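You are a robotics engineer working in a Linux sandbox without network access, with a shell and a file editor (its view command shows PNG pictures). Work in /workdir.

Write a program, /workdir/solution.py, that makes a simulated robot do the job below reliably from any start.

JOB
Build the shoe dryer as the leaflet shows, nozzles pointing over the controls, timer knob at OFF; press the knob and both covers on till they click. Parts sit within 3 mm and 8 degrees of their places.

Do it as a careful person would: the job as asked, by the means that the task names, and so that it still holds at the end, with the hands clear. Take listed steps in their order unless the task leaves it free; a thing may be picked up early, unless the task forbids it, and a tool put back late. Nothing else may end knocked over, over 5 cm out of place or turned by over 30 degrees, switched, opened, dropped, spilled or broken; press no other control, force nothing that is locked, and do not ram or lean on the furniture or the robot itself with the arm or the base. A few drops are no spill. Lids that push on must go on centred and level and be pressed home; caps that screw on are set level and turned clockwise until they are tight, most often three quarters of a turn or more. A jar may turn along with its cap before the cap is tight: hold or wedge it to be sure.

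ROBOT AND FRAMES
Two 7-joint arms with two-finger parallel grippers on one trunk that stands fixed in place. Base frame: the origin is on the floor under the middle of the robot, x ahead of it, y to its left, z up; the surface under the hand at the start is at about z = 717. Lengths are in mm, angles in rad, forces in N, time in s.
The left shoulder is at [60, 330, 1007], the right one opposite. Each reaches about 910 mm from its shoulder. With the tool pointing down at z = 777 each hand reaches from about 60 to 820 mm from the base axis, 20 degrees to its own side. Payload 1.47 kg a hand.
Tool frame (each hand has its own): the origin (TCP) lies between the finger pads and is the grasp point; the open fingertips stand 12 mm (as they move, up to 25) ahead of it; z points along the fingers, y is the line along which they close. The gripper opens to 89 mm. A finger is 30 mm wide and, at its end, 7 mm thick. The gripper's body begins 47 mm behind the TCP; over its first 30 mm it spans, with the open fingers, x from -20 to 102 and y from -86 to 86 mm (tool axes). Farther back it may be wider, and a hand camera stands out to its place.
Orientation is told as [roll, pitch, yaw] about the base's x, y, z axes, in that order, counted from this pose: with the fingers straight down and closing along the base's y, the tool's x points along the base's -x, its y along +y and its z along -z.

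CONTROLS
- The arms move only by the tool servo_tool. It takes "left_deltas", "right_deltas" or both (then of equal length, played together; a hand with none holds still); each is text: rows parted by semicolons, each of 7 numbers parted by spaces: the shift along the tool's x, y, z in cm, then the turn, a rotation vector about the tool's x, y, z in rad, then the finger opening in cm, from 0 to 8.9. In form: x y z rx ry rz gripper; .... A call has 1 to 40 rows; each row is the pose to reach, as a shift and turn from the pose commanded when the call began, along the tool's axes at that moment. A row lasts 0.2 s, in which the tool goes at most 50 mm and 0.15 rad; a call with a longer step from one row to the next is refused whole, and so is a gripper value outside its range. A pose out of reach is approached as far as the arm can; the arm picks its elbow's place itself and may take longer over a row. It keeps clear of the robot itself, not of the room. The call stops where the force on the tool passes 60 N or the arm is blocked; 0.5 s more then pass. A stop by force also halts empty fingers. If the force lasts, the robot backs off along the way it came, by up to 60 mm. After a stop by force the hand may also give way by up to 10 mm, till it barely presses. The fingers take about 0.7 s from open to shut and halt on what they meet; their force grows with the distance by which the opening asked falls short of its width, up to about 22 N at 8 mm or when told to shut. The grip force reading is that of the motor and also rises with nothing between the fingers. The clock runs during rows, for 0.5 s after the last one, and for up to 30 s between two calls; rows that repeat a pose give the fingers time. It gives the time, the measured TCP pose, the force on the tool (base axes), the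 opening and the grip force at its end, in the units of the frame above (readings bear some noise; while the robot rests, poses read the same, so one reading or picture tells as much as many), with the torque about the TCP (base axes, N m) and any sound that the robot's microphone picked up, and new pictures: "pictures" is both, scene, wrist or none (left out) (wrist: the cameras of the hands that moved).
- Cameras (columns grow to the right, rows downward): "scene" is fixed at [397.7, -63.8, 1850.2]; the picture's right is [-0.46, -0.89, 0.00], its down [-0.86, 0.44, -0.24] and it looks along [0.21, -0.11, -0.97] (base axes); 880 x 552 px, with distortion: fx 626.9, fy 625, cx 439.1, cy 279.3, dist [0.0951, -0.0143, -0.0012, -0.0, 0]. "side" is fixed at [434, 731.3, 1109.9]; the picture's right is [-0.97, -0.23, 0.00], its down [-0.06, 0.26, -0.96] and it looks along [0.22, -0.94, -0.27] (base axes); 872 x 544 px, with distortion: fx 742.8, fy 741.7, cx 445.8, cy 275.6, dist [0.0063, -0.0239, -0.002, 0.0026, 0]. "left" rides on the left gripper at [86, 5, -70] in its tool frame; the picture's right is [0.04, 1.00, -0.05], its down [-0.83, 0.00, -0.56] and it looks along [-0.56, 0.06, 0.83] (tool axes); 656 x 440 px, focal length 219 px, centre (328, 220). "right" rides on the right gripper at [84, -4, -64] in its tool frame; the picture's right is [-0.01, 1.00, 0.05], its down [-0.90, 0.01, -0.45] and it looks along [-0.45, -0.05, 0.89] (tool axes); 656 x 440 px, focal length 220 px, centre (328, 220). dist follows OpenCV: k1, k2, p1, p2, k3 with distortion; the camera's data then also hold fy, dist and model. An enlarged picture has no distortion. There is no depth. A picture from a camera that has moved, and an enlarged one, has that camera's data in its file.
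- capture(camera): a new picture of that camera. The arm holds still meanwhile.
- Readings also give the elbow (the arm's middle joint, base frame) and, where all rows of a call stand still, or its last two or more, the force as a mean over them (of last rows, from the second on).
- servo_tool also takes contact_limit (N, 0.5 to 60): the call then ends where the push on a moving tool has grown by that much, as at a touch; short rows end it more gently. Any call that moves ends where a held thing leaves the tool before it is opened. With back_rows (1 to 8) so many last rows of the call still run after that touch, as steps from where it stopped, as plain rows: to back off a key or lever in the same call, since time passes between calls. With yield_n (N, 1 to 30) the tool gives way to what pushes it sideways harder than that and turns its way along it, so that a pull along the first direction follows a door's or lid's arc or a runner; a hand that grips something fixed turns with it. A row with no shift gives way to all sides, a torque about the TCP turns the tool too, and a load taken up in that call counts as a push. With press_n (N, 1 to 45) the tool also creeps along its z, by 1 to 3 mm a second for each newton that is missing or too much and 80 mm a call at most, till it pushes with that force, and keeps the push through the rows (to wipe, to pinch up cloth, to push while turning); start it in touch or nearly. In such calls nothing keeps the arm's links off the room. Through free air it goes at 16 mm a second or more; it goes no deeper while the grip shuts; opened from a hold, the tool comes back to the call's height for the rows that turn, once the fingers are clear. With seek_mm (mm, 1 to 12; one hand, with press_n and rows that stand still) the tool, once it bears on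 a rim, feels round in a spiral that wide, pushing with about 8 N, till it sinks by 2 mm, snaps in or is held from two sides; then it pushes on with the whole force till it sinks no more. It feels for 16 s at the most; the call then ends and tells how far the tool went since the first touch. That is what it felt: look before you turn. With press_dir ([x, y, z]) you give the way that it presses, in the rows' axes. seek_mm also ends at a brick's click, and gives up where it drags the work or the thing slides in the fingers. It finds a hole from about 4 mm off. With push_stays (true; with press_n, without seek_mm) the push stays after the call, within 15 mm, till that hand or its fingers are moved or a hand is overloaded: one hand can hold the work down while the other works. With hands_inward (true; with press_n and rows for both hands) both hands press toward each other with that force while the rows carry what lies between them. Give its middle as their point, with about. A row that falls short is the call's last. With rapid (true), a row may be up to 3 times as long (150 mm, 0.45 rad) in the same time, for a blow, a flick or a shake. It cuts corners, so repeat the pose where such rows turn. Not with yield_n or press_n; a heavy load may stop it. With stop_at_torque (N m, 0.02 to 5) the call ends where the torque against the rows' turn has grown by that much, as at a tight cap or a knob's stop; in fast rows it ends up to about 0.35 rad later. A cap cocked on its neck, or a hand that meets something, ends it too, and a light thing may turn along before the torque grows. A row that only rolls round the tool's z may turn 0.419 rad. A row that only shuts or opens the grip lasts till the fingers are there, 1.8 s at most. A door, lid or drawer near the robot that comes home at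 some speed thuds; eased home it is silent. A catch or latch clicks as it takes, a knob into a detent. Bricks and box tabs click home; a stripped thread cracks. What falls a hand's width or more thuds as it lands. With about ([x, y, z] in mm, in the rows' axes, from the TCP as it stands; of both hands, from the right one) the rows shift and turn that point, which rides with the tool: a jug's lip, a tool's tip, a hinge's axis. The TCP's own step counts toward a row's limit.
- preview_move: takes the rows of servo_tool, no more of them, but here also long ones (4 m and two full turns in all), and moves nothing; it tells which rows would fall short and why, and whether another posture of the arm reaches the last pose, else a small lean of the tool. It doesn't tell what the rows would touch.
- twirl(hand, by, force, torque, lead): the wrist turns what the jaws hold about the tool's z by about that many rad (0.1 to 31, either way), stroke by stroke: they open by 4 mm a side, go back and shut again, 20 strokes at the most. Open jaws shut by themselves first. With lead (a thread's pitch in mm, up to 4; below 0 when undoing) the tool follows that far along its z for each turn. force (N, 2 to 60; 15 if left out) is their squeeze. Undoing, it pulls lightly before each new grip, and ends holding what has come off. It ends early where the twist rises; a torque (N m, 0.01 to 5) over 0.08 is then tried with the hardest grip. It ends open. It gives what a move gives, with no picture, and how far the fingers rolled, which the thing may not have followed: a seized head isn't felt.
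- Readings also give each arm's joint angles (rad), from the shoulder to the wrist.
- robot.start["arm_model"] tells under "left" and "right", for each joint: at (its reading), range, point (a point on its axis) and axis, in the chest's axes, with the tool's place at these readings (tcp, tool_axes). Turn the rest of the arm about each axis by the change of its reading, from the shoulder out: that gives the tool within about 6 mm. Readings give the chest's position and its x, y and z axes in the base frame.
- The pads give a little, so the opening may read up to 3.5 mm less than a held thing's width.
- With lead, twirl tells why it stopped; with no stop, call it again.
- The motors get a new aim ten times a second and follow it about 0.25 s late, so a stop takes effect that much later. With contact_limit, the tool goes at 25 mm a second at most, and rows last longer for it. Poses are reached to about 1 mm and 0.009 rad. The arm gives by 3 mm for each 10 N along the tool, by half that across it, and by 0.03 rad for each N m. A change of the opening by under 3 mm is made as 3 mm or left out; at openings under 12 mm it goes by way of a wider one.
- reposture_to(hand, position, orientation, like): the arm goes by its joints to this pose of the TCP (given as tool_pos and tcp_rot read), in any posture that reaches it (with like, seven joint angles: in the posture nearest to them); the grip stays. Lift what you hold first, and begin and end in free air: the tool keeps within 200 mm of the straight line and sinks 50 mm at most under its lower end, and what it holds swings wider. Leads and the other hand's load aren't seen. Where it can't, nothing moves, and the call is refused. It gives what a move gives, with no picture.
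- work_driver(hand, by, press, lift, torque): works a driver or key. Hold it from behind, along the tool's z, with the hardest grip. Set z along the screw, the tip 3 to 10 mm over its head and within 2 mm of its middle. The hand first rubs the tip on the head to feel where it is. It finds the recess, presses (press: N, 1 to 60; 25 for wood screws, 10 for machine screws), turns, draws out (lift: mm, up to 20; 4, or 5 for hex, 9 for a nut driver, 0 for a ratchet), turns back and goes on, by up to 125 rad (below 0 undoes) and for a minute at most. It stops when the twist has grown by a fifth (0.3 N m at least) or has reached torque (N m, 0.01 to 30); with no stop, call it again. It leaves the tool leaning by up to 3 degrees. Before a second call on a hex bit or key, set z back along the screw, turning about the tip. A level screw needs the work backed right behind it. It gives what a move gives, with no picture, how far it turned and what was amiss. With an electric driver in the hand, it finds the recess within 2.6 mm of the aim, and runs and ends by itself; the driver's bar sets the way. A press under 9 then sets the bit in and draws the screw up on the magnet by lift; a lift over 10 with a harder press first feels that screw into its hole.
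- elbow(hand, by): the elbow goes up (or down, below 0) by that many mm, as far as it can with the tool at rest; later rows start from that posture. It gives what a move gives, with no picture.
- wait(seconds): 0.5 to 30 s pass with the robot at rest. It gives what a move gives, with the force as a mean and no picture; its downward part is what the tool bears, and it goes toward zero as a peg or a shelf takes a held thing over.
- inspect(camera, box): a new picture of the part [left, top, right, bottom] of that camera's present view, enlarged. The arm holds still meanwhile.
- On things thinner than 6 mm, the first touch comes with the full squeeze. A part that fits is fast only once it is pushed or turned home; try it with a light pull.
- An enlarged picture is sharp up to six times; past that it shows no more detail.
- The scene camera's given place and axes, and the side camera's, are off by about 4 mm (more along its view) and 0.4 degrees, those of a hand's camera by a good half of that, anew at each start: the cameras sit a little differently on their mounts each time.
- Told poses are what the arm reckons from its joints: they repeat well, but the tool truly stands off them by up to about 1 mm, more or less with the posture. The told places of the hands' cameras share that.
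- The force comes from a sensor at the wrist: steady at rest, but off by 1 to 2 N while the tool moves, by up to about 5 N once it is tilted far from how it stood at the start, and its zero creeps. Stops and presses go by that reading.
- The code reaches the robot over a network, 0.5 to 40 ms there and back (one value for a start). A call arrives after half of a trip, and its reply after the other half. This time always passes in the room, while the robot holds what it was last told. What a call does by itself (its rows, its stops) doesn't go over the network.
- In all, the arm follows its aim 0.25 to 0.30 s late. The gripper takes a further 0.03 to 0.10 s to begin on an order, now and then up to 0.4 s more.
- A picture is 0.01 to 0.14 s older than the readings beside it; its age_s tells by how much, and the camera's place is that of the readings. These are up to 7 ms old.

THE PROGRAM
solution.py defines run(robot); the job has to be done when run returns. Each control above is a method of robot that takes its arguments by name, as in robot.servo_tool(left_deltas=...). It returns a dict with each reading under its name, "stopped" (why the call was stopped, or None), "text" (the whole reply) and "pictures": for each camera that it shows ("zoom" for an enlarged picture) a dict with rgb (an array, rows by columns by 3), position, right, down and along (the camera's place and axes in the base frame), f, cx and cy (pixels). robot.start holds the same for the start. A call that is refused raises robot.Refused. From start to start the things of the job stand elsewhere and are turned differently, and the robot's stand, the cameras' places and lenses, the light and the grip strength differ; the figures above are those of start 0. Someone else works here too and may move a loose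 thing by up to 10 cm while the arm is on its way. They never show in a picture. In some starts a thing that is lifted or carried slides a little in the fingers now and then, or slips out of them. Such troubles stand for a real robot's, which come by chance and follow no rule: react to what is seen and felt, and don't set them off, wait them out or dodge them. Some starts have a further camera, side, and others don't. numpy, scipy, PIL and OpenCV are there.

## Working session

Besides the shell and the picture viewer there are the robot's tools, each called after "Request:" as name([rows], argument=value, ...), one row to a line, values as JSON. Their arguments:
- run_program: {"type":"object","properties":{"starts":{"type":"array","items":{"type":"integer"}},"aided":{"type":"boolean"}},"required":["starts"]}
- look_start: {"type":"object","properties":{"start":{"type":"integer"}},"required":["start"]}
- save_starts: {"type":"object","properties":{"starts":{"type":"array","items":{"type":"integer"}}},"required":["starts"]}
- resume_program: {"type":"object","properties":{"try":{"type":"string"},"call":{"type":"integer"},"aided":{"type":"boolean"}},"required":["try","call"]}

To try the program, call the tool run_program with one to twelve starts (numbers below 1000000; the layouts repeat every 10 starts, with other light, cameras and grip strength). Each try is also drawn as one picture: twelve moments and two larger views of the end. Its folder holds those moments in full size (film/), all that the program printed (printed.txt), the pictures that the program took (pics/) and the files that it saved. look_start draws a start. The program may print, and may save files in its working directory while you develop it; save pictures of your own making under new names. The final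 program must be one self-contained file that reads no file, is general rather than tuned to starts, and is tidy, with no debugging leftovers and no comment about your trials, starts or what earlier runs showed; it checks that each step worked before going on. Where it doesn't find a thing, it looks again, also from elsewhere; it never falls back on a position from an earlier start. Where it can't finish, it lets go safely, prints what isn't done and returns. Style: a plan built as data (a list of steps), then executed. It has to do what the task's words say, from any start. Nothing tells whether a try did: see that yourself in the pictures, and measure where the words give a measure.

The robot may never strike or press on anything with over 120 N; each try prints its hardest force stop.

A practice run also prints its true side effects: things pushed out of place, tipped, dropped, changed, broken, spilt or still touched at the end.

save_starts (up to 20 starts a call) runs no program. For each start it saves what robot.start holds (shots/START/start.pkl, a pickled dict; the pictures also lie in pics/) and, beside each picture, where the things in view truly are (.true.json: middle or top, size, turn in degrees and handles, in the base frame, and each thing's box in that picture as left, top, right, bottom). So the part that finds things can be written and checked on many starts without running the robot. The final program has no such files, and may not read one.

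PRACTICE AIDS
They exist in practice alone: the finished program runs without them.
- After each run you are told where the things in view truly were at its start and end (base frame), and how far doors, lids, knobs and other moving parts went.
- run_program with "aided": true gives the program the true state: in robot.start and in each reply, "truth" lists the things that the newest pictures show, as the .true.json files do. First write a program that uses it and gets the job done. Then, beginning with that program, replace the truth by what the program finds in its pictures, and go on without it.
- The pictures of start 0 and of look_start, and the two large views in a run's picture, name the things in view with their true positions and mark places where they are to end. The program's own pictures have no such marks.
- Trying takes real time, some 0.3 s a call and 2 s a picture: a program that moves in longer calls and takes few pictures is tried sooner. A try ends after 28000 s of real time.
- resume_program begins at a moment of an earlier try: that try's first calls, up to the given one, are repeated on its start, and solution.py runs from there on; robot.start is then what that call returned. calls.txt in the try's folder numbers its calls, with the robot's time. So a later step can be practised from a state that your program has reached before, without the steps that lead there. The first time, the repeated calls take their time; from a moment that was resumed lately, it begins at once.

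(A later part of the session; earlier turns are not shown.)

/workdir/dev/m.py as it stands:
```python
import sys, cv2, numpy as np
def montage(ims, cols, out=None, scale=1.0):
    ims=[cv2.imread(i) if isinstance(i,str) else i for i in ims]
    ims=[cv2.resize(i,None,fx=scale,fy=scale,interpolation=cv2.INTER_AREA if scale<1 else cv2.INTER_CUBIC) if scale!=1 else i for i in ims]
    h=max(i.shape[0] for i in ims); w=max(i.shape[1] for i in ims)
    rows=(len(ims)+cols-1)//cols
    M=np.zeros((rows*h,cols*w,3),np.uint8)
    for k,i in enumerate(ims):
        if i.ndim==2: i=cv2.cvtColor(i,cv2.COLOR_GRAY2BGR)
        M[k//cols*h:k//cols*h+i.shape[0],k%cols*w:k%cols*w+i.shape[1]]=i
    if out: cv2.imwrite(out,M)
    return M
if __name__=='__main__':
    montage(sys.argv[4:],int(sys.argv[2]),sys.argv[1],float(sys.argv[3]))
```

View /workdir/v/a.png

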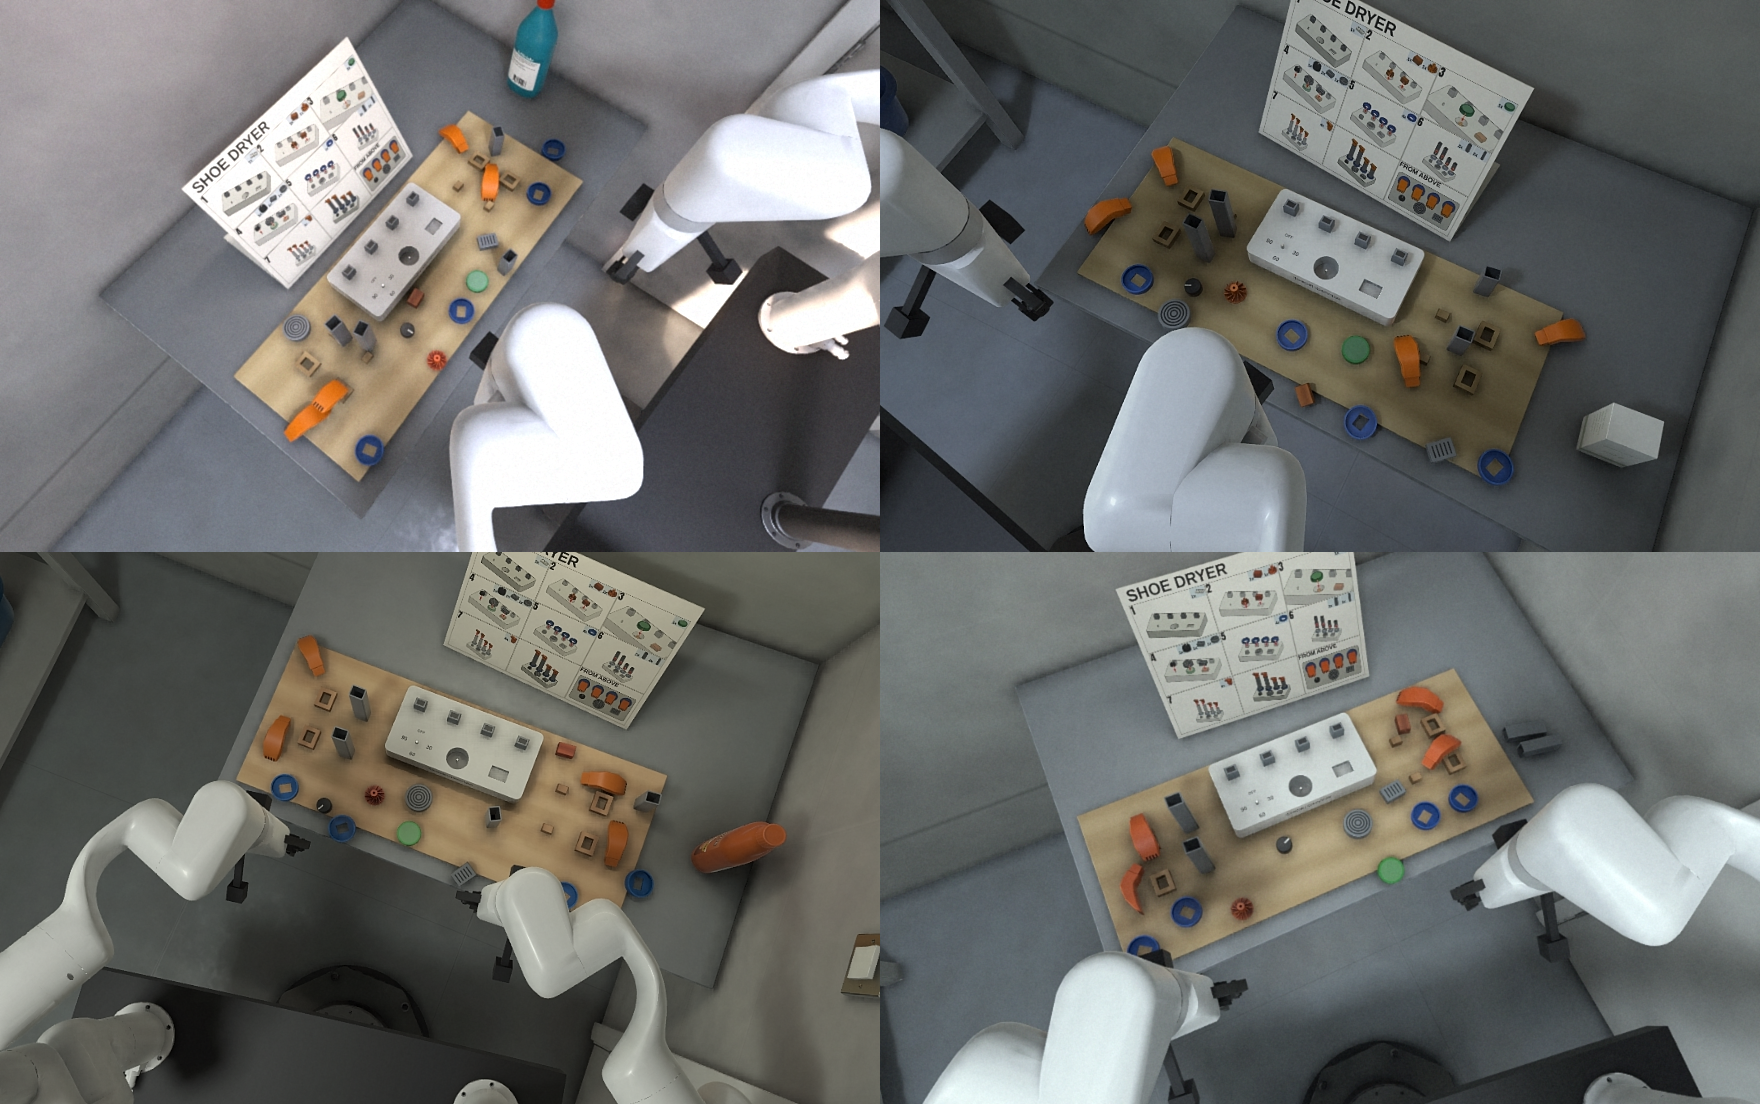

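View /workdir/v/b.png

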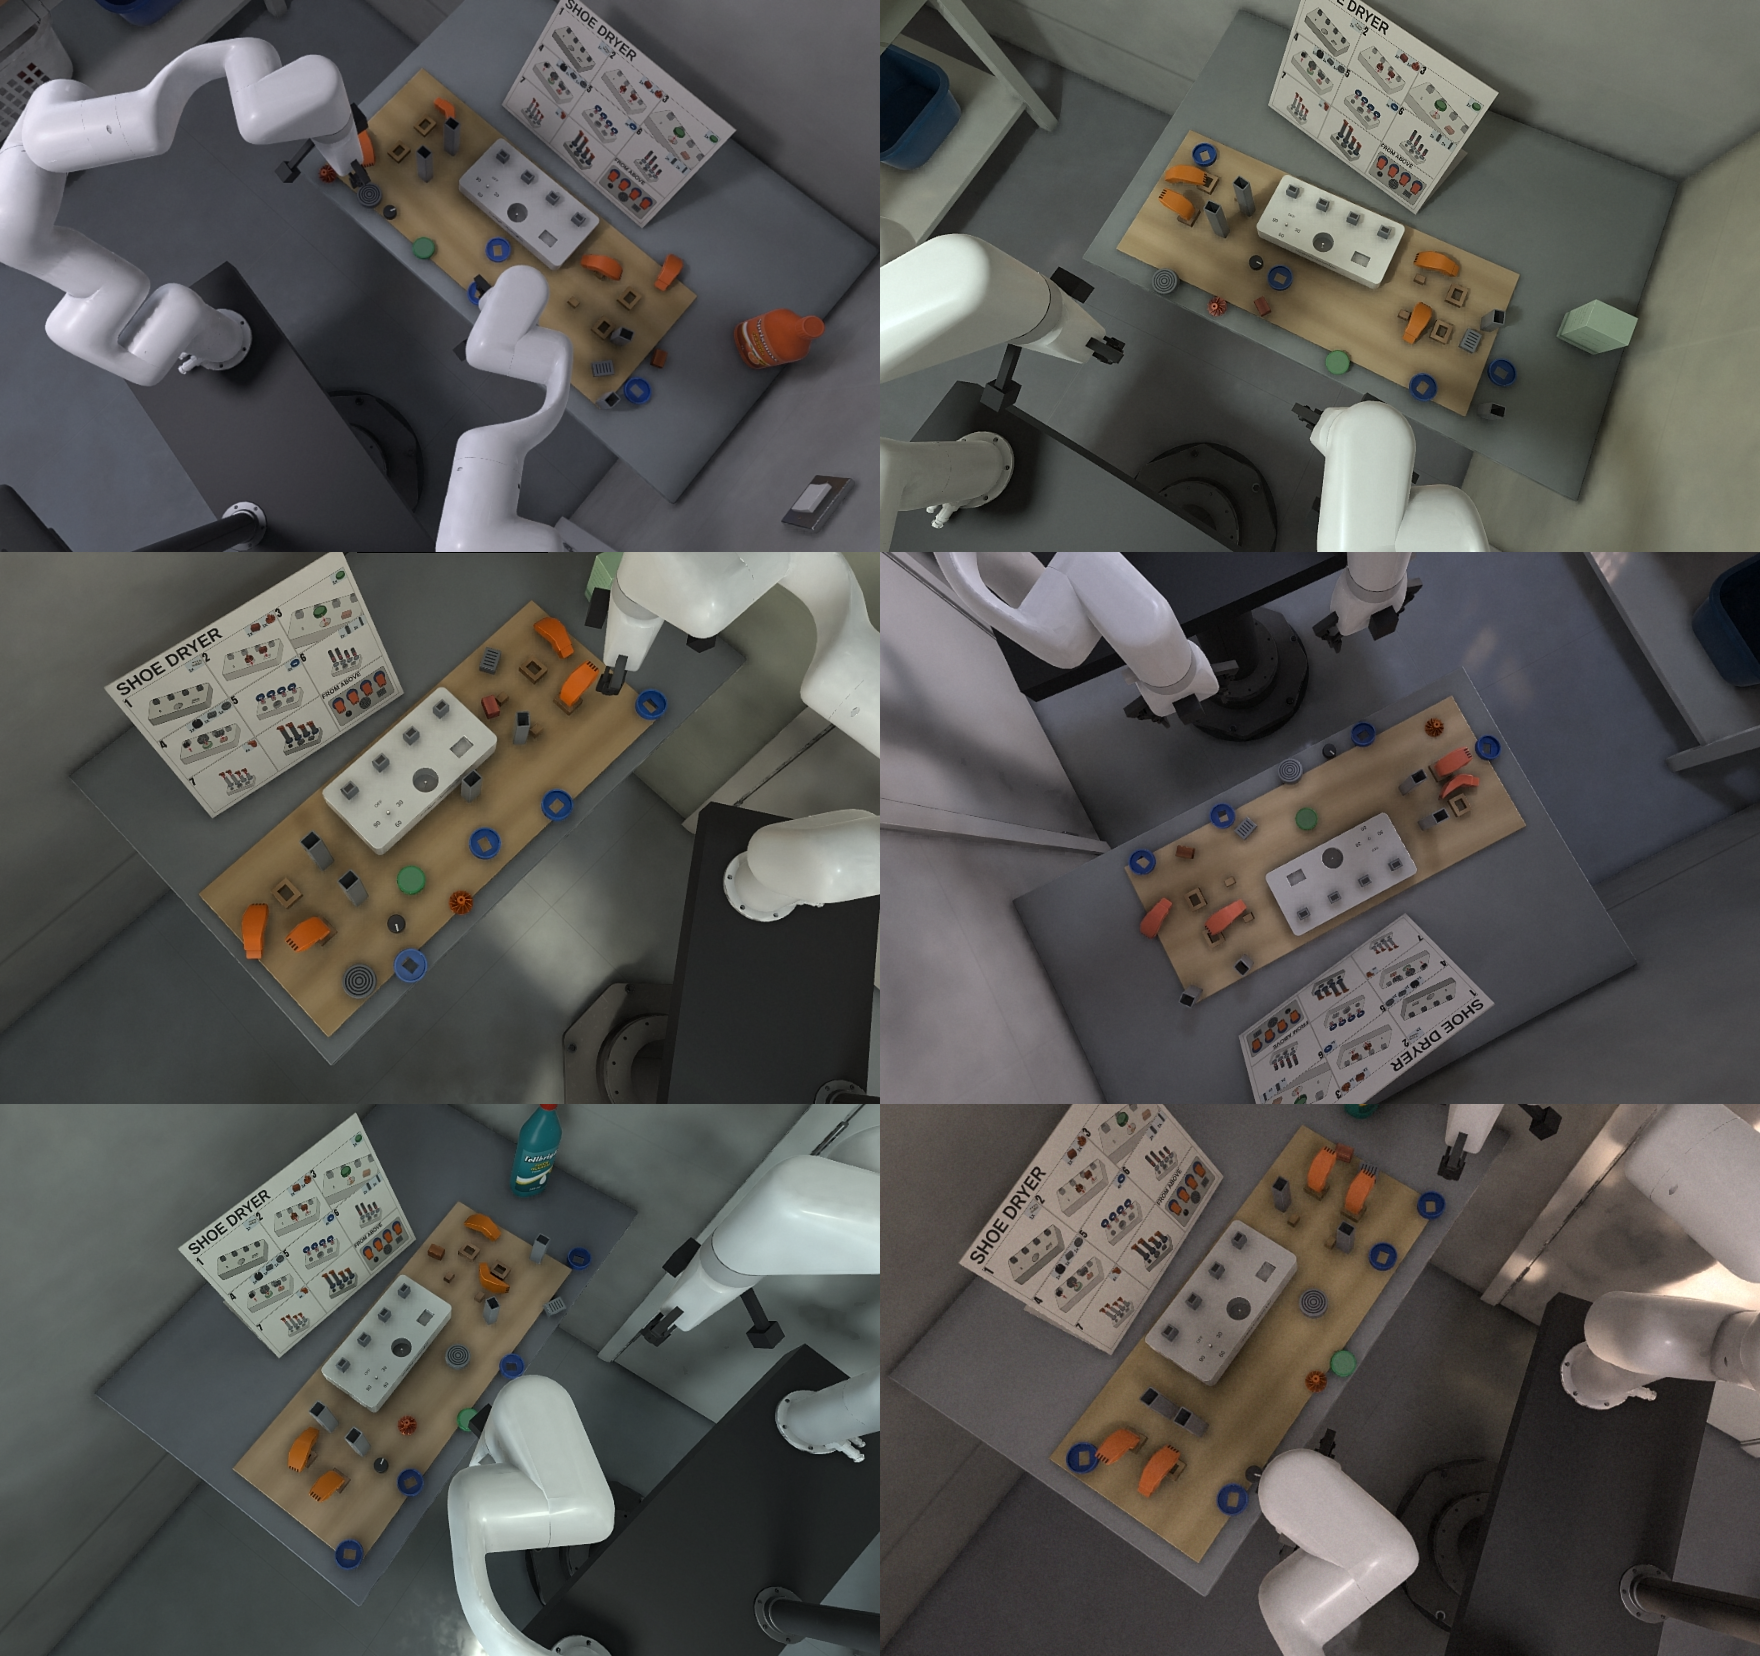

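```bash
cd /workdir; cat > solution.py <<'E'
import numpy as np, time
def run(robot):
    print(robot.start.keys())
    print(robot.start.get('truth'))
    for cam,box in [('scene',[250,0,530,185]),('side',[110,140,380,380]),('scene',[340,150,520,280]),('side',[280,270,480,400]),('side',[190,360,360,490]),('side',[400,400,520,500]),('side',[470,300,600,400]),('scene',[530,140,680,270])]:
        t=time.time()
        r=robot.inspect(camera=cam,box=box)
        print(time.time()-t,r['text'],{k:(v if k!='rgb' else v.shape) for k,v in r['pictures']['zoom'].items()})
    print(dir(robot))
E
```

```text
(no output)
```

Request:
run_program(starts=[0], aided=true)

```text
start 0: the program ran to its end; ended at 0 s after 8 calls; force stops 0; side effects: none; picture: runs/002_start0/film.png
truly, at the start (base frame, mm): fan wheel middle [532.0, -148.0, 738.0], turned 60.0 degrees; air filter middle [497.0, -197.0, 729.0], turned 158.0 degrees; cedar block middle [642.0, -604.0, 736.0], turned -1.0 degrees; drip cup middle [871.0, 125.0, 731.0], turned -64.0 degrees; long air tube middle [763.0, -6.0, 793.0], turned 73.0 degrees; toe nozzle middle [807.0, 86.0, 763.0], turned 167.0 degrees; drip cup middle [595.0, 102.0, 731.0], turned 103.0 degrees; long air tube middle [700.0, 6.0, 793.0], turned 81.0 degrees; toe nozzle middle [734.0, 101.0, 739.0], turned -12.0 degrees; drip cup middle [496.0, -424.0, 731.0], turned -91.0 degrees; short air tube middle [573.0, -422.0, 764.0], turned -13.0 degrees; toe nozzle middle [662.0, -536.0, 763.0], turned -13.0 degrees; drip cup middle [442.0, -558.0, 731.0], turned 111.0 degrees; short air tube middle [719.0, -463.0, 764.0], turned -101.0 degrees; toe nozzle middle [578.0, -516.0, 763.0], turned -13.0 degrees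; intake cover middle [588.0, -288.0, 734.0], turned -35.0 degrees
truly, at the end (base frame, mm): fan wheel middle [532.0, -148.0, 738.0], turned 60.0 degrees; air filter middle [497.0, -197.0, 729.0], turned 158.0 degrees; cedar block middle [642.0, -604.0, 736.0], turned -1.0 degrees; drip cup middle [871.0, 125.0, 731.0], turned -64.0 degrees; long air tube middle [763.0, -6.0, 793.0], turned 73.0 degrees; toe nozzle middle [807.0, 86.0, 763.0], turned 167.0 degrees; drip cup middle [595.0, 102.0, 731.0], turned 103.0 degrees; long air tube middle [700.0, 6.0, 793.0], turned 81.0 degrees; toe nozzle middle [734.0, 101.0, 739.0], turned -12.0 degrees; drip cup middle [496.0, -424.0, 731.0], turned -91.0 degrees; short air tube middle [573.0, -422.0, 764.0], turned -13.0 degrees; toe nozzle middle [662.0, -536.0, 763.0], turned -13.0 degrees; drip cup middle [442.0, -558.0, 731.0], turned 111.0 degrees; short air tube middle [719.0, -463.0, 764.0], turned -101.0 degrees; toe nozzle middle [578.0, -516.0, 763.0], turned -13.0 degrees; intake cover middle [588.0, -288.0, 734.0], turned -35.0 degrees
]), 'f': 1680.5, 'cx': 891.8, 'cy': 306.9, 'age_s': 0.088, 'rgb': (545, 872, 3)}
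0.5454015731811523 4.22 times; it has an f, cx and cy of its own {'position': array([ 397.7,  -63.8, 1850.2]), 'right': array([-0.457 , -0.8895,  0.    ]), 'down': array([-0.8645,  0.4442, -0.2352]), 'along': array([ 0.2092, -0.1075, -0.9719]), 'f': 2648.5, 'cx': 478.0, 'cy': 545.3, 'age_s': 0.101, 'rgb': (548, 880, 3)}
0.536186695098877 4.18 times; it has an f, cx and cy of its own {'position': array([ 434. ,  731.3, 1109.9]), 'right': array([-0.973 , -0.2307,  0.    ]), 'down': array([-0.0623,  0.2628, -0.9628]), 'along': array([ 0.2221, -0.9369, -0.2701]), 'f': 3102.2, 'cx': 711.7, 'cy': 23.4, 'age_s': 0.101, 'rgb': (545, 872, 3)}
0.5629944801330566 4.16 times; it has an f, cx and cy of its own {'position': array([ 434. ,  731.3, 1109.9]), 'right': array([-0.973 , -0.2307,  0.    ]), 'down': array([-0.0623,  0.2628, -0.9628]), 'along': array([ 0.2221, -0.9369, -0.2701]), 'f': 3090.5, 'cx': 1149.0, 'cy': -352.1, 'age_s': 0.075, 'rgb': (545, 872, 3)}
0.5035524368286133 5.42 times; it has an f, cx and cy of its own {'position': array([ 434. ,  731.3, 1109.9]), 'right': array([-0.973 , -0.2307,  0.    ]), 'down': array([-0.0623,  0.2628, -0.9628]), 'along': array([ 0.2221, -0.9369, -0.2701]), 'f': 4029.0, 'cx': 359.8, 'cy': -676.1, 'age_s': 0.105, 'rgb': (545, 872, 3)}
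0.515089750289917 5.44 times; it has an f, cx and cy of its own {'position': array([ 434. ,  731.3, 1109.9]), 'right': array([-0.973 , -0.2307,  0.    ]), 'down': array([-0.0623,  0.2628, -0.9628]), 'along': array([ 0.2221, -0.9369, -0.2701]), 'f': 4039.0, 'cx': -48.4, 'cy': -133.2, 'age_s': 0.088, 'rgb': (545, 872, 3)}
0.5957481861114502 4.23 times; it has an f, cx and cy of its own {'position': array([ 397.7,  -63.8, 1850.2]), 'right': array([-0.457 , -0.8895,  0.    ]), 'down': array([-0.8645,  0.4442, -0.2352]), 'along': array([ 0.2092, -0.1075, -0.9719]), 'f': 2653.4, 'cx': -254.3, 'cy': 586.8, 'age_s': 0.091, 'rgb': (548, 880, 3)}
['Refused', '__class__', '__copy__', '__deepcopy__', '__delattr__', '__dict__', '__dir__', '__doc__', '__eq__', '__firstlineno__', '__format__', '__ge__', '__getattr__', '__getattribute__', '__getstate__', '__gt__', '__hash__', '__init__', '__init_subclass__', '__le__', '__lt__', '__module__', '__ne__', '__new__', '__reduce__', '__reduce_ex__', '__repr__', '__setattr__', '__sizeof__', '__static_attributes__', '__str__', '__subclasshook__', '__weakref__', '_answer', '_n', 'start']
```

```bash
cd /workdir; ls -R runs/002_start0; cat runs/002_start0/calls.txt; python3 dev/m.py v/a.png 2 1 runs/002_start0/pics/00[1-8]*.png
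```

```text
runs/002_start0:
calls.txt
film
film.png
pics
printed.txt
solution.py

runs/002_start0/film:
00_0s.png
01_0s.png
02_0s.png
03_0s.png
04_0s.png
05_0s.png
06_0s.png
07_0s.png
08_0s.png
09_0s.png
10_0s.png
11_0s.png

runs/002_start0/pics:
000_left.json
000_left.png
000_right.json
000_right.png
000_scene.json
000_scene.png
000_side.json
000_side.png
001_zoom.json
001_zoom.png
002_zoom.json
002_zoom.png
003_zoom.json
003_zoom.png
004_zoom.json
004_zoom.png
005_zoom.json
005_zoom.png
006_zoom.json
006_zoom.png
007_zoom.json
007_zoom.png
008_zoom.json
008_zoom.png
1 0.1 s inspect
2 0.1 s inspect
3 0.2 s inspect
4 0.2 s inspect
5 0.2 s inspect
6 0.3 s inspect
7 0.3 s inspect
8 0.3 s inspect
```

View /workdir/v/a.png

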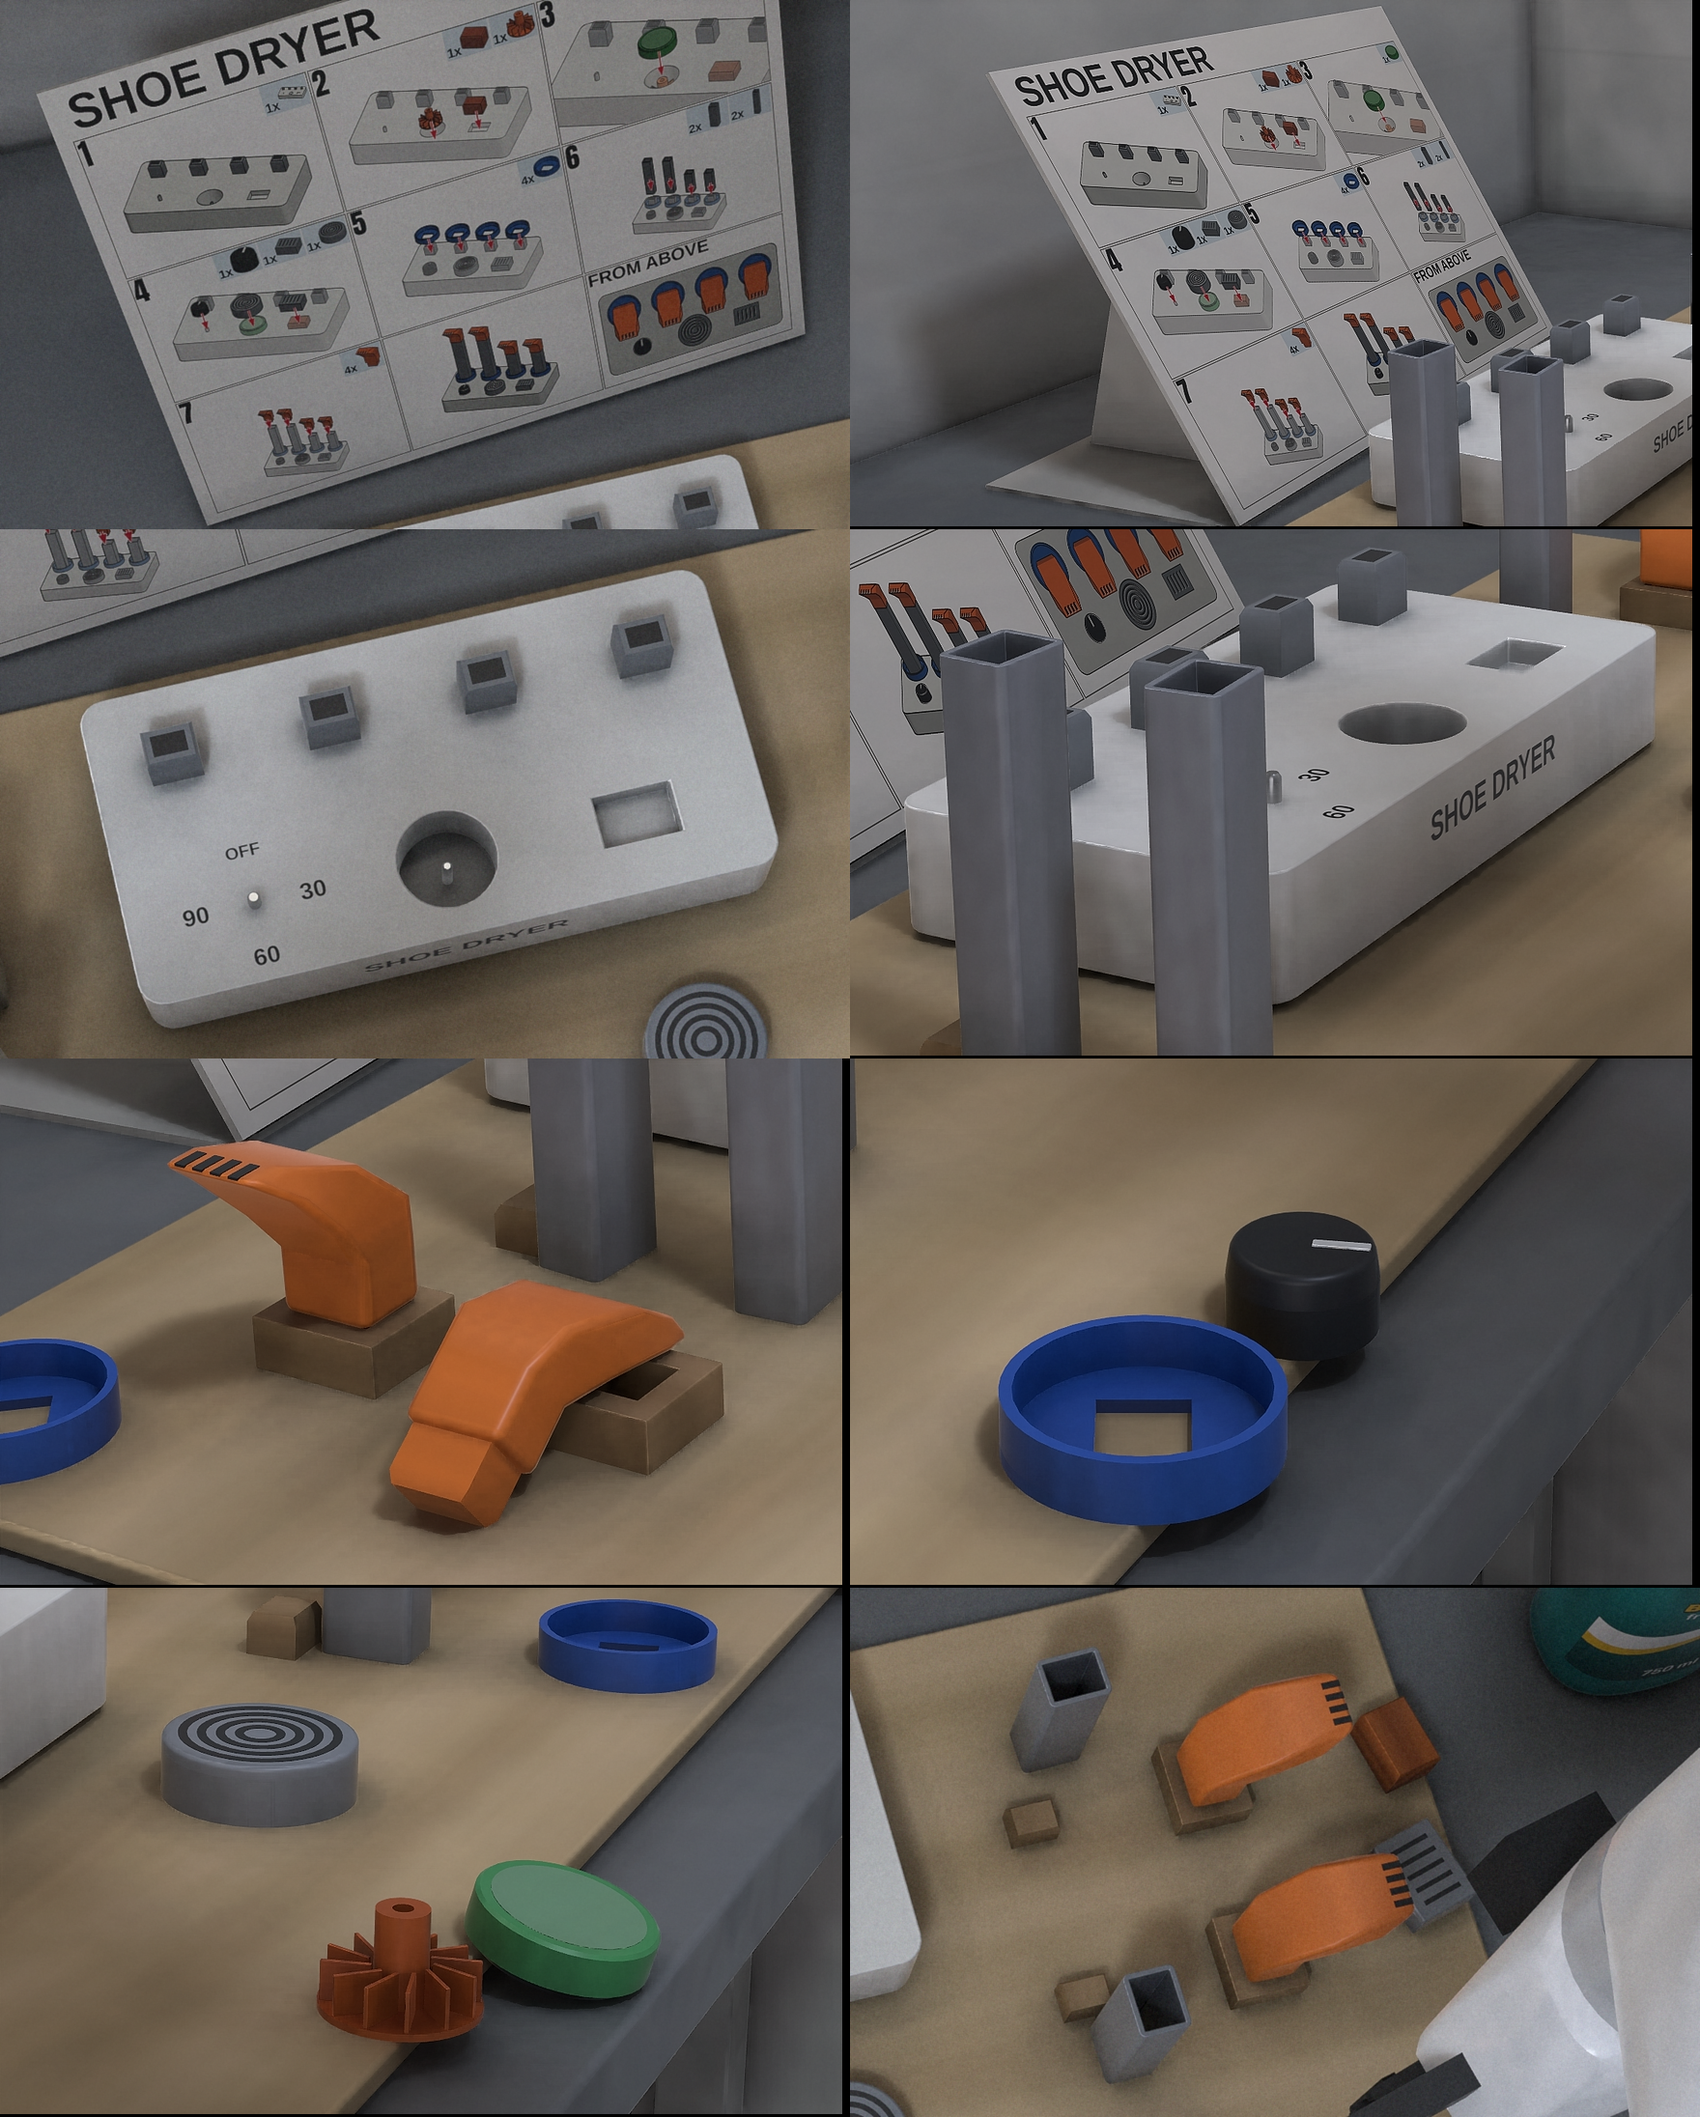

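```bash
cd /workdir; head -c 1500 runs/002_start0/printed.txt; echo; pip list 2>/dev/null; free -g; python3 - <<'E'
import json,glob,pickle,numpy as np
from scipy.spatial.transform import Rotation as Rot
np.set_printoptions(precision=2,suppress=True,linewidth=200)
D=np.diag([-1.,1,-1])
for s in range(20):
    d=pickle.load(open(f'shots/{s}/start.pkl','rb'))
    o=[]
    for h in ('left','right'):
        R=Rot.from_euler('xyz',d[h+'_tcp_rot']).as_matrix()@D
        p=d['pictures'][h]
        o+= [R.T@(p['position']-d[h+'_tool_pos']),R.T@p['along'],p['f'],p['rgb'].shape[:2],'dist' in p]
    print(s,*o,d['pictures']['scene']['f'],d['chest position'],d['arm_model']['left']['point'][0])
for s in range(10):
    T={}
    for f in glob.glob(f'shots/{s}/pics/*.true.json'):
        for t in json.load(open(f))['things']:
            T[(t['name'],tuple(t['centre']))]=t
    print(s,[t['size'] for k,t in T.items() if k[0]=='long air tube'][0],[(k[0].split()[-1],int(min(np.hypot(k[1][0]-60,k[1][1]-y) for y in(330,-330))),int(t['foot_top_z'][0])) for k,t in sorted(T.items())])
E
```

```text
dict_keys(['stopped', 'text', 'time', 'left_tool_pos', 'left_tcp_rot', 'left_wrist_force', 'left_ft_torque', 'left_opening', 'left_grasp_force', 'left_joint angles', 'left_elbow', 'right_tool_pos', 'right_tcp_rot', 'right_wrist_force', 'right_ft_torque', 'right_opening', 'right_grasp_force', 'right_joint angles', 'right_elbow', 'chest position', 'chest axes', 'truth', 'pictures', 'arm_model'])
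[{'name': 'fan wheel', 'centre': [532.0, -148.0, 738.0], 'size': [41.0, 41.0, 26.0], 'yaw': 60.0, 'tilt': 0, 'foot_top_z': [725.0, 751.0]}, {'name': 'air filter', 'centre': [497.0, -197.0, 729.0], 'size': [48.0, 48.0, 14.0], 'yaw': 158.0, 'tilt': 14, 'foot_top_z': [715.0, 742.0]}, {'name': 'cedar block', 'centre': [642.0, -604.0, 736.0], 'size': [35.0, 23.0, 22.0], 'yaw': -1.0, 'tilt': 0, 'foot_top_z': [725.0, 747.0]}, {'name': 'drip cup', 'centre': [871.0, 125.0, 731.0], 'size': [54.0, 54.0, 13.0], 'yaw': -64.0, 'tilt': 0, 'foot_top_z': [725.0, 738.0]}, {'name': 'long air tube', 'centre': [763.0, -6.0, 793.0], 'size': [29.0, 23.0, 135.0], 'yaw': 73.0, 'tilt': 0, 'foot_top_z': [725.0, 860.0]}, {'name': 'toe nozzle', 'centre': [807.0, 86.0, 763.0], 'size': [39.0, 62.0, 75.0], 'yaw': 167.0, 'tilt': 1, 'foot_top_z': [724.0, 801.0]}, {'name': 'drip cup', 'centre': [595.0, 102.0, 731.0], 'size': [54.0, 54.0, 13.0], 'yaw': 103.0, 'tilt': 0, 'foot_top_z': [725.0, 738.0]}, {'name': 'long air tube', 'centre': [700.0, 6.0, 793.0], 'size': [29.0, 23.0, 135.0], 'yaw': 81.0, 'tilt': 0, 'foot_top_z':
               total        used        free      shared  buff/cache   available
Mem:               3           0           3           0           0           3
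Swap:              0           0           0
0 [ 86.66   3.8  -69.57] [-0.55  0.06  0.83] 218.7 (440, 656) False [ 83.53  -4.   -63.23] [-0.45 -0.05  0.89] 219.7 (440, 656) False 626.9 [-0.0, -0.1, 1007.0] [60.0, 330.0, 0.0]
1 [ 93.2  -6.4 -67.9] [-0.5  -0.03  0.87] 260.1 (440, 656) False [ 89.86   1.4  -68.78] [-0.45  0.01  0.89] 212.2 (440, 656) False 514.3 [0.1, -0.1, 1007.1] [60.0, 330.0, 0.0]
2 [ 90.7  -3.8 -68.7] [-0.5  -0.02  0.86] 249.8 (440, 656) False [ 90.5  -1.3 -68.5] [-0.46  0.01  0.89] 265.0 (440, 656) False 648.8 [0.1, -0.1, 1007.2] [60.0, 330.0, 0.0]
3 [ 83.34  -2.61 -63.89] [-0.48  0.04  0.88] 251.6 (440, 656) False [ 84.   -1.7 -64.7] [-0.58  0.04  0.82] 209.8 (440, 656) False 740.1 [0.1, 0.0, 1007.0] [60.0, 330.0, 0.0]
4 [ 90.87  -6.06 -66.27] [-0.47 -0.04  0.88] 260.5 (440, 656) False [ 93.3   3.8 -69.9] [-0.57 -0.02  0.82] 244.6 (440, 656) False 580.0 [-0.0, 0.1, 1006.9] [60.0, 330.0, 0.0]
5 [ 84.17   0.77 -66.07] [-0.58  0.01  0.81] 214.3 (440, 656) False [ 86.5   1.1 -66.2] [-0.51 -0.    0.86] 236.5 (440, 656) False 698.6 [-0.0, 0.0, 1007.0] [60.0, 330.0, 0.0]
6 [ 90.1   1.7 -63.1] [-0.48 -0.06  0.87] 225.3 (440, 656) False [ 89.24  -5.52 -65.82] [-0.51 -0.    0.86] 240.4 (440, 656) False 536.6 [0.1, 0.1, 1007.1] [60.0, 330.0, 0.0]
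7 [ 95.06   3.74 -69.28] [-0.56  0.03  0.82] 218.3 (440, 656) False [ 91.     4.47 -63.41] [-0.51 -0.02  0.86] 228.9 (440, 656) False 742.7 [-0.2, 0.0, 1006.8] [60.0, 330.0, 0.0]
8 [ 91.   -0.7 -66.2] [-0.54 -0.04  0.84] 249.3 (440, 656) False [ 87.    6.3 -66.9] [-0.53 -0.07  0.85] 265.3 (440, 656) False 542.1 [0.1, 0.3, 1007.0] [60.0, 330.0, 0.0]
9 [ 90.3  -3.2 -68.3] [-0.46 -0.02  0.89] 240.5 (440, 656) False [ 88.23  -0.88 -69.89] [-0.55 -0.04  0.84] 241.6 (440, 656) False 515.6 [0.1, 0.1, 1007.1] [60.0, 330.0, 0.0]
10 [ 90.09   4.58 -63.8 ] [-0.45 -0.07  0.89] 226.2 (440, 656) False [ 86.5   1.6 -67.6] [-0.54  0.03  0.84] 210.6 (440, 656) False 606.9 [-0.0, -0.2, 1007.0] [60.0, 330.0, 0.0]
11 [ 86.4   -6.23 -67.09] [-0.53 -0.06  0.84] 211.5 (440, 656) False [ 90.1  -2.  -63.9] [-0.53 -0.    0.85] 230.3 (440, 656) False 517.4 [0.0, 0.1, 1007.0] [60.0, 330.0, 0.0]
12 [ 94.     3.69 -67.5 ] [-0.51 -0.02  0.86] 241.0 (440, 656) False [ 87.4   -1.73 -69.6 ] [-0.5  -0.03  0.86] 221.6 (440, 656) False 603.5 [-0.0, -0.0, 1007.1] [60.0, 330.0, 0.0]
13 [ 90.47   0.28 -66.48] [-0.58 -0.06  0.81] 215.7 (440, 656) False [ 87.23  -3.8  -65.59] [-0.56 -0.03  0.83] 229.8 (440, 656) False 504.3 [0.1, -0.1, 1007.1] [60.0, 330.0, 0.0]
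14 [ 95.46  -3.39 -69.29] [-0.47 -0.03  0.88] 239.8 (440, 656) False [ 91.    5.3 -67.2] [-0.54  0.07  0.84] 262.2 (440, 656) False 608.7 [0.1, 0.1, 1007.0] [60.0, 330.0, 0.0]
15 [ 83.5  -2.1 -64.4] [-0.58  0.06  0.81] 222.9 (440, 656) False [ 82.3  -5.3 -64. ] [-0.48  0.01  0.88] 229.1 (440, 656) False 711.8 [0.0, -0.1, 1007.0] [60.0, 330.0, 0.0]
16 [ 88.67  -1.5  -67.08] [-0.56 -0.05  0.83] 226.7 (440, 656) False [ 85.94  -2.13 -63.69] [-0.49 -0.02  0.87] 251.9 (440, 656) False 631.0 [-0.0, 0.0, 1006.9] [60.0, 330.0, 0.0]
17 [ 92.42  -4.25 -63.82] [-0.59 -0.01  0.81] 240.7 (440, 656) False [ 87.6   0.3 -68. ] [-0.53  0.06  0.85] 239.0 (440, 656) False 732.8 [0.1, 0.1, 1006.9] [60.0, 330.0, 0.0]
18 [ 88.94  -0.9  -64.06] [-0.48 -0.04  0.88] 257.1 (440, 656) False [ 89.21  -5.12 -63.2 ] [-0.56 -0.04  0.83] 236.6 (440, 656) False 747.5 [-0.1, 0.1, 1007.1] [60.0, 330.0, 0.0]
19 [ 85.61  -4.2  -64.41] [-0.44  0.06  0.9 ] 224.7 (440, 656) False [ 88.7  -0.3 -66. ] [-0.45 -0.01  0.89] 245.9 (440, 656) False 690.0 [0.1, 0.1, 1006.9] [60.0, 330.0, 0.0]
0 [29.0, 23.0, 135.0] [('filter', 456, 715), ('block', 643, 725), ('cup', 444, 725), ('cup', 446, 725), ('cup', 581, 725), ('cup', 836, 725), ('wheel', 505, 725), ('cover', 529, 725), ('tube', 717, 725), ('tube', 774, 725), ('tube', 521, 725), ('tube', 672, 725), ('nozzle', 550, 724), ('nozzle', 636, 724), ('nozzle', 711, 691), ('nozzle', 785, 724)]
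1 [29.0, 23.0, 133.0] [('filter', 605, 737), ('block', 622, 737), ('cup', 464, 737), ('cup', 556, 737), ('cup', 562, 737), ('cup', 601, 729), ('wheel', 491, 737), ('cover', 731, 737), ('tube', 602, 737), ('tube', 645, 737), ('tube', 574, 737), ('tube', 705, 737), ('nozzle', 577, 736), ('nozzle', 595, 697), ('nozzle', 671, 700), ('nozzle', 801, 699)]
2 [28.0, 22.0, 129.0] [('filter', 643, 721), ('block', 546, 712), ('cup', 511, 721), ('cup', 540, 711), ('cup', 639, 721), ('cup', 609, 721), ('wheel', 636, 721), ('cover', 530, 721), ('tube', 629, 721), ('tube', 686, 721), ('tube', 728, 721), ('tube', 844, 721), ('nozzle', 559, 683), ('nozzle', 663, 685), ('nozzle', 698, 685), ('nozzle', 851, 683)]
3 [29.0, 23.0, 136.0] [('filter', 546, 723), ('block', 720, 723), ('cup', 434, 723), ('cup', 540, 712), ('cup', 530, 713), ('cup', 541, 723), ('wheel', 633, 723), ('cover', 613, 723), ('tube', 668, 723), ('tube', 754, 723), ('tube', 555, 723), ('tube', 671, 723), ('nozzle', 573, 685), ('nozzle', 628, 685), ('nozzle', 678, 685), ('nozzle', 817, 685)]
4 [29.0, 24.0, 137.0] [('filter', 538, 710), ('block', 780, 721), ('cup', 478, 721), ('cup', 527, 721), ('cup', 588, 721), ('cup', 590, 721), ('wheel', 525, 721), ('cover', 646, 721), ('tube', 610, 721), ('tube', 695, 721), ('tube', 669, 712), ('tube', 705, 712), ('nozzle', 589, 715), ('nozzle', 688, 686), ('nozzle', 694, 682), ('nozzle', 815, 683)]
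5 [28.0, 23.0, 132.0] [('filter', 458, 724), ('block', 696, 716), ('cup', 544, 724), ('cup', 582, 724), ('cup', 606, 724), ('cup', 617, 716), ('wheel', 419, 715), ('cover', 435, 724), ('tube', 556, 724), ('tube', 640, 724), ('tube', 550, 724), ('tube', 670, 724), ('nozzle', 516, 688), ('nozzle', 679, 718), ('nozzle', 783, 687), ('nozzle', 854, 686)]
6 [28.0, 22.0, 130.0] [('filter', 513, 716), ('block', 579, 726), ('cup', 518, 726), ('cup', 640, 726), ('cup', 629, 718), ('cup', 735, 726), ('wheel', 500, 716), ('cover', 459, 718), ('tube', 615, 726), ('tube', 688, 726), ('tube', 546, 718), ('tube', 694, 726), ('nozzle', 596, 726), ('nozzle', 630, 691), ('nozzle', 666, 695), ('nozzle', 761, 691)]
7 [30.0, 24.0, 139.0] [('filter', 604, 735), ('block', 570, 735), ('cup', 378, 735), ('cup', 373, 735), ('cup', 479, 735), ('cup', 620, 725), ('wheel', 518, 735), ('cover', 707, 735), ('tube', 696, 735), ('tube', 759, 735), ('tube', 495, 735), ('tube', 526, 735), ('nozzle', 472, 734), ('nozzle', 586, 697), ('nozzle', 777, 734), ('nozzle', 870, 697)]
8 [28.0, 22.0, 130.0] [('filter', 654, 720), ('block', 545, 720), ('cup', 504, 711), ('cup', 524, 720), ('cup', 527, 720), ('cup', 608, 709), ('wheel', 521, 720), ('cover', 567, 710), ('tube', 630, 720), ('tube', 710, 720), ('tube', 803, 720), ('tube', 813, 720), ('nozzle', 608, 719), ('nozzle', 646, 682), ('nozzle', 662, 714), ('nozzle', 701, 688)]
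9 [28.0, 23.0, 132.0] [('filter', 488, 707), ('block', 834, 720), ('cup', 456, 720), ('cup', 442, 720), ('cup', 578, 709), ('cup', 559, 711), ('wheel', 538, 720), ('cover', 624, 720), ('tube', 559, 720), ('tube', 643, 720), ('tube', 658, 720), ('tube', 634, 720), ('nozzle', 554, 719), ('nozzle', 646, 686), ('nozzle', 687, 714), ('nozzle', 778, 683)]
```

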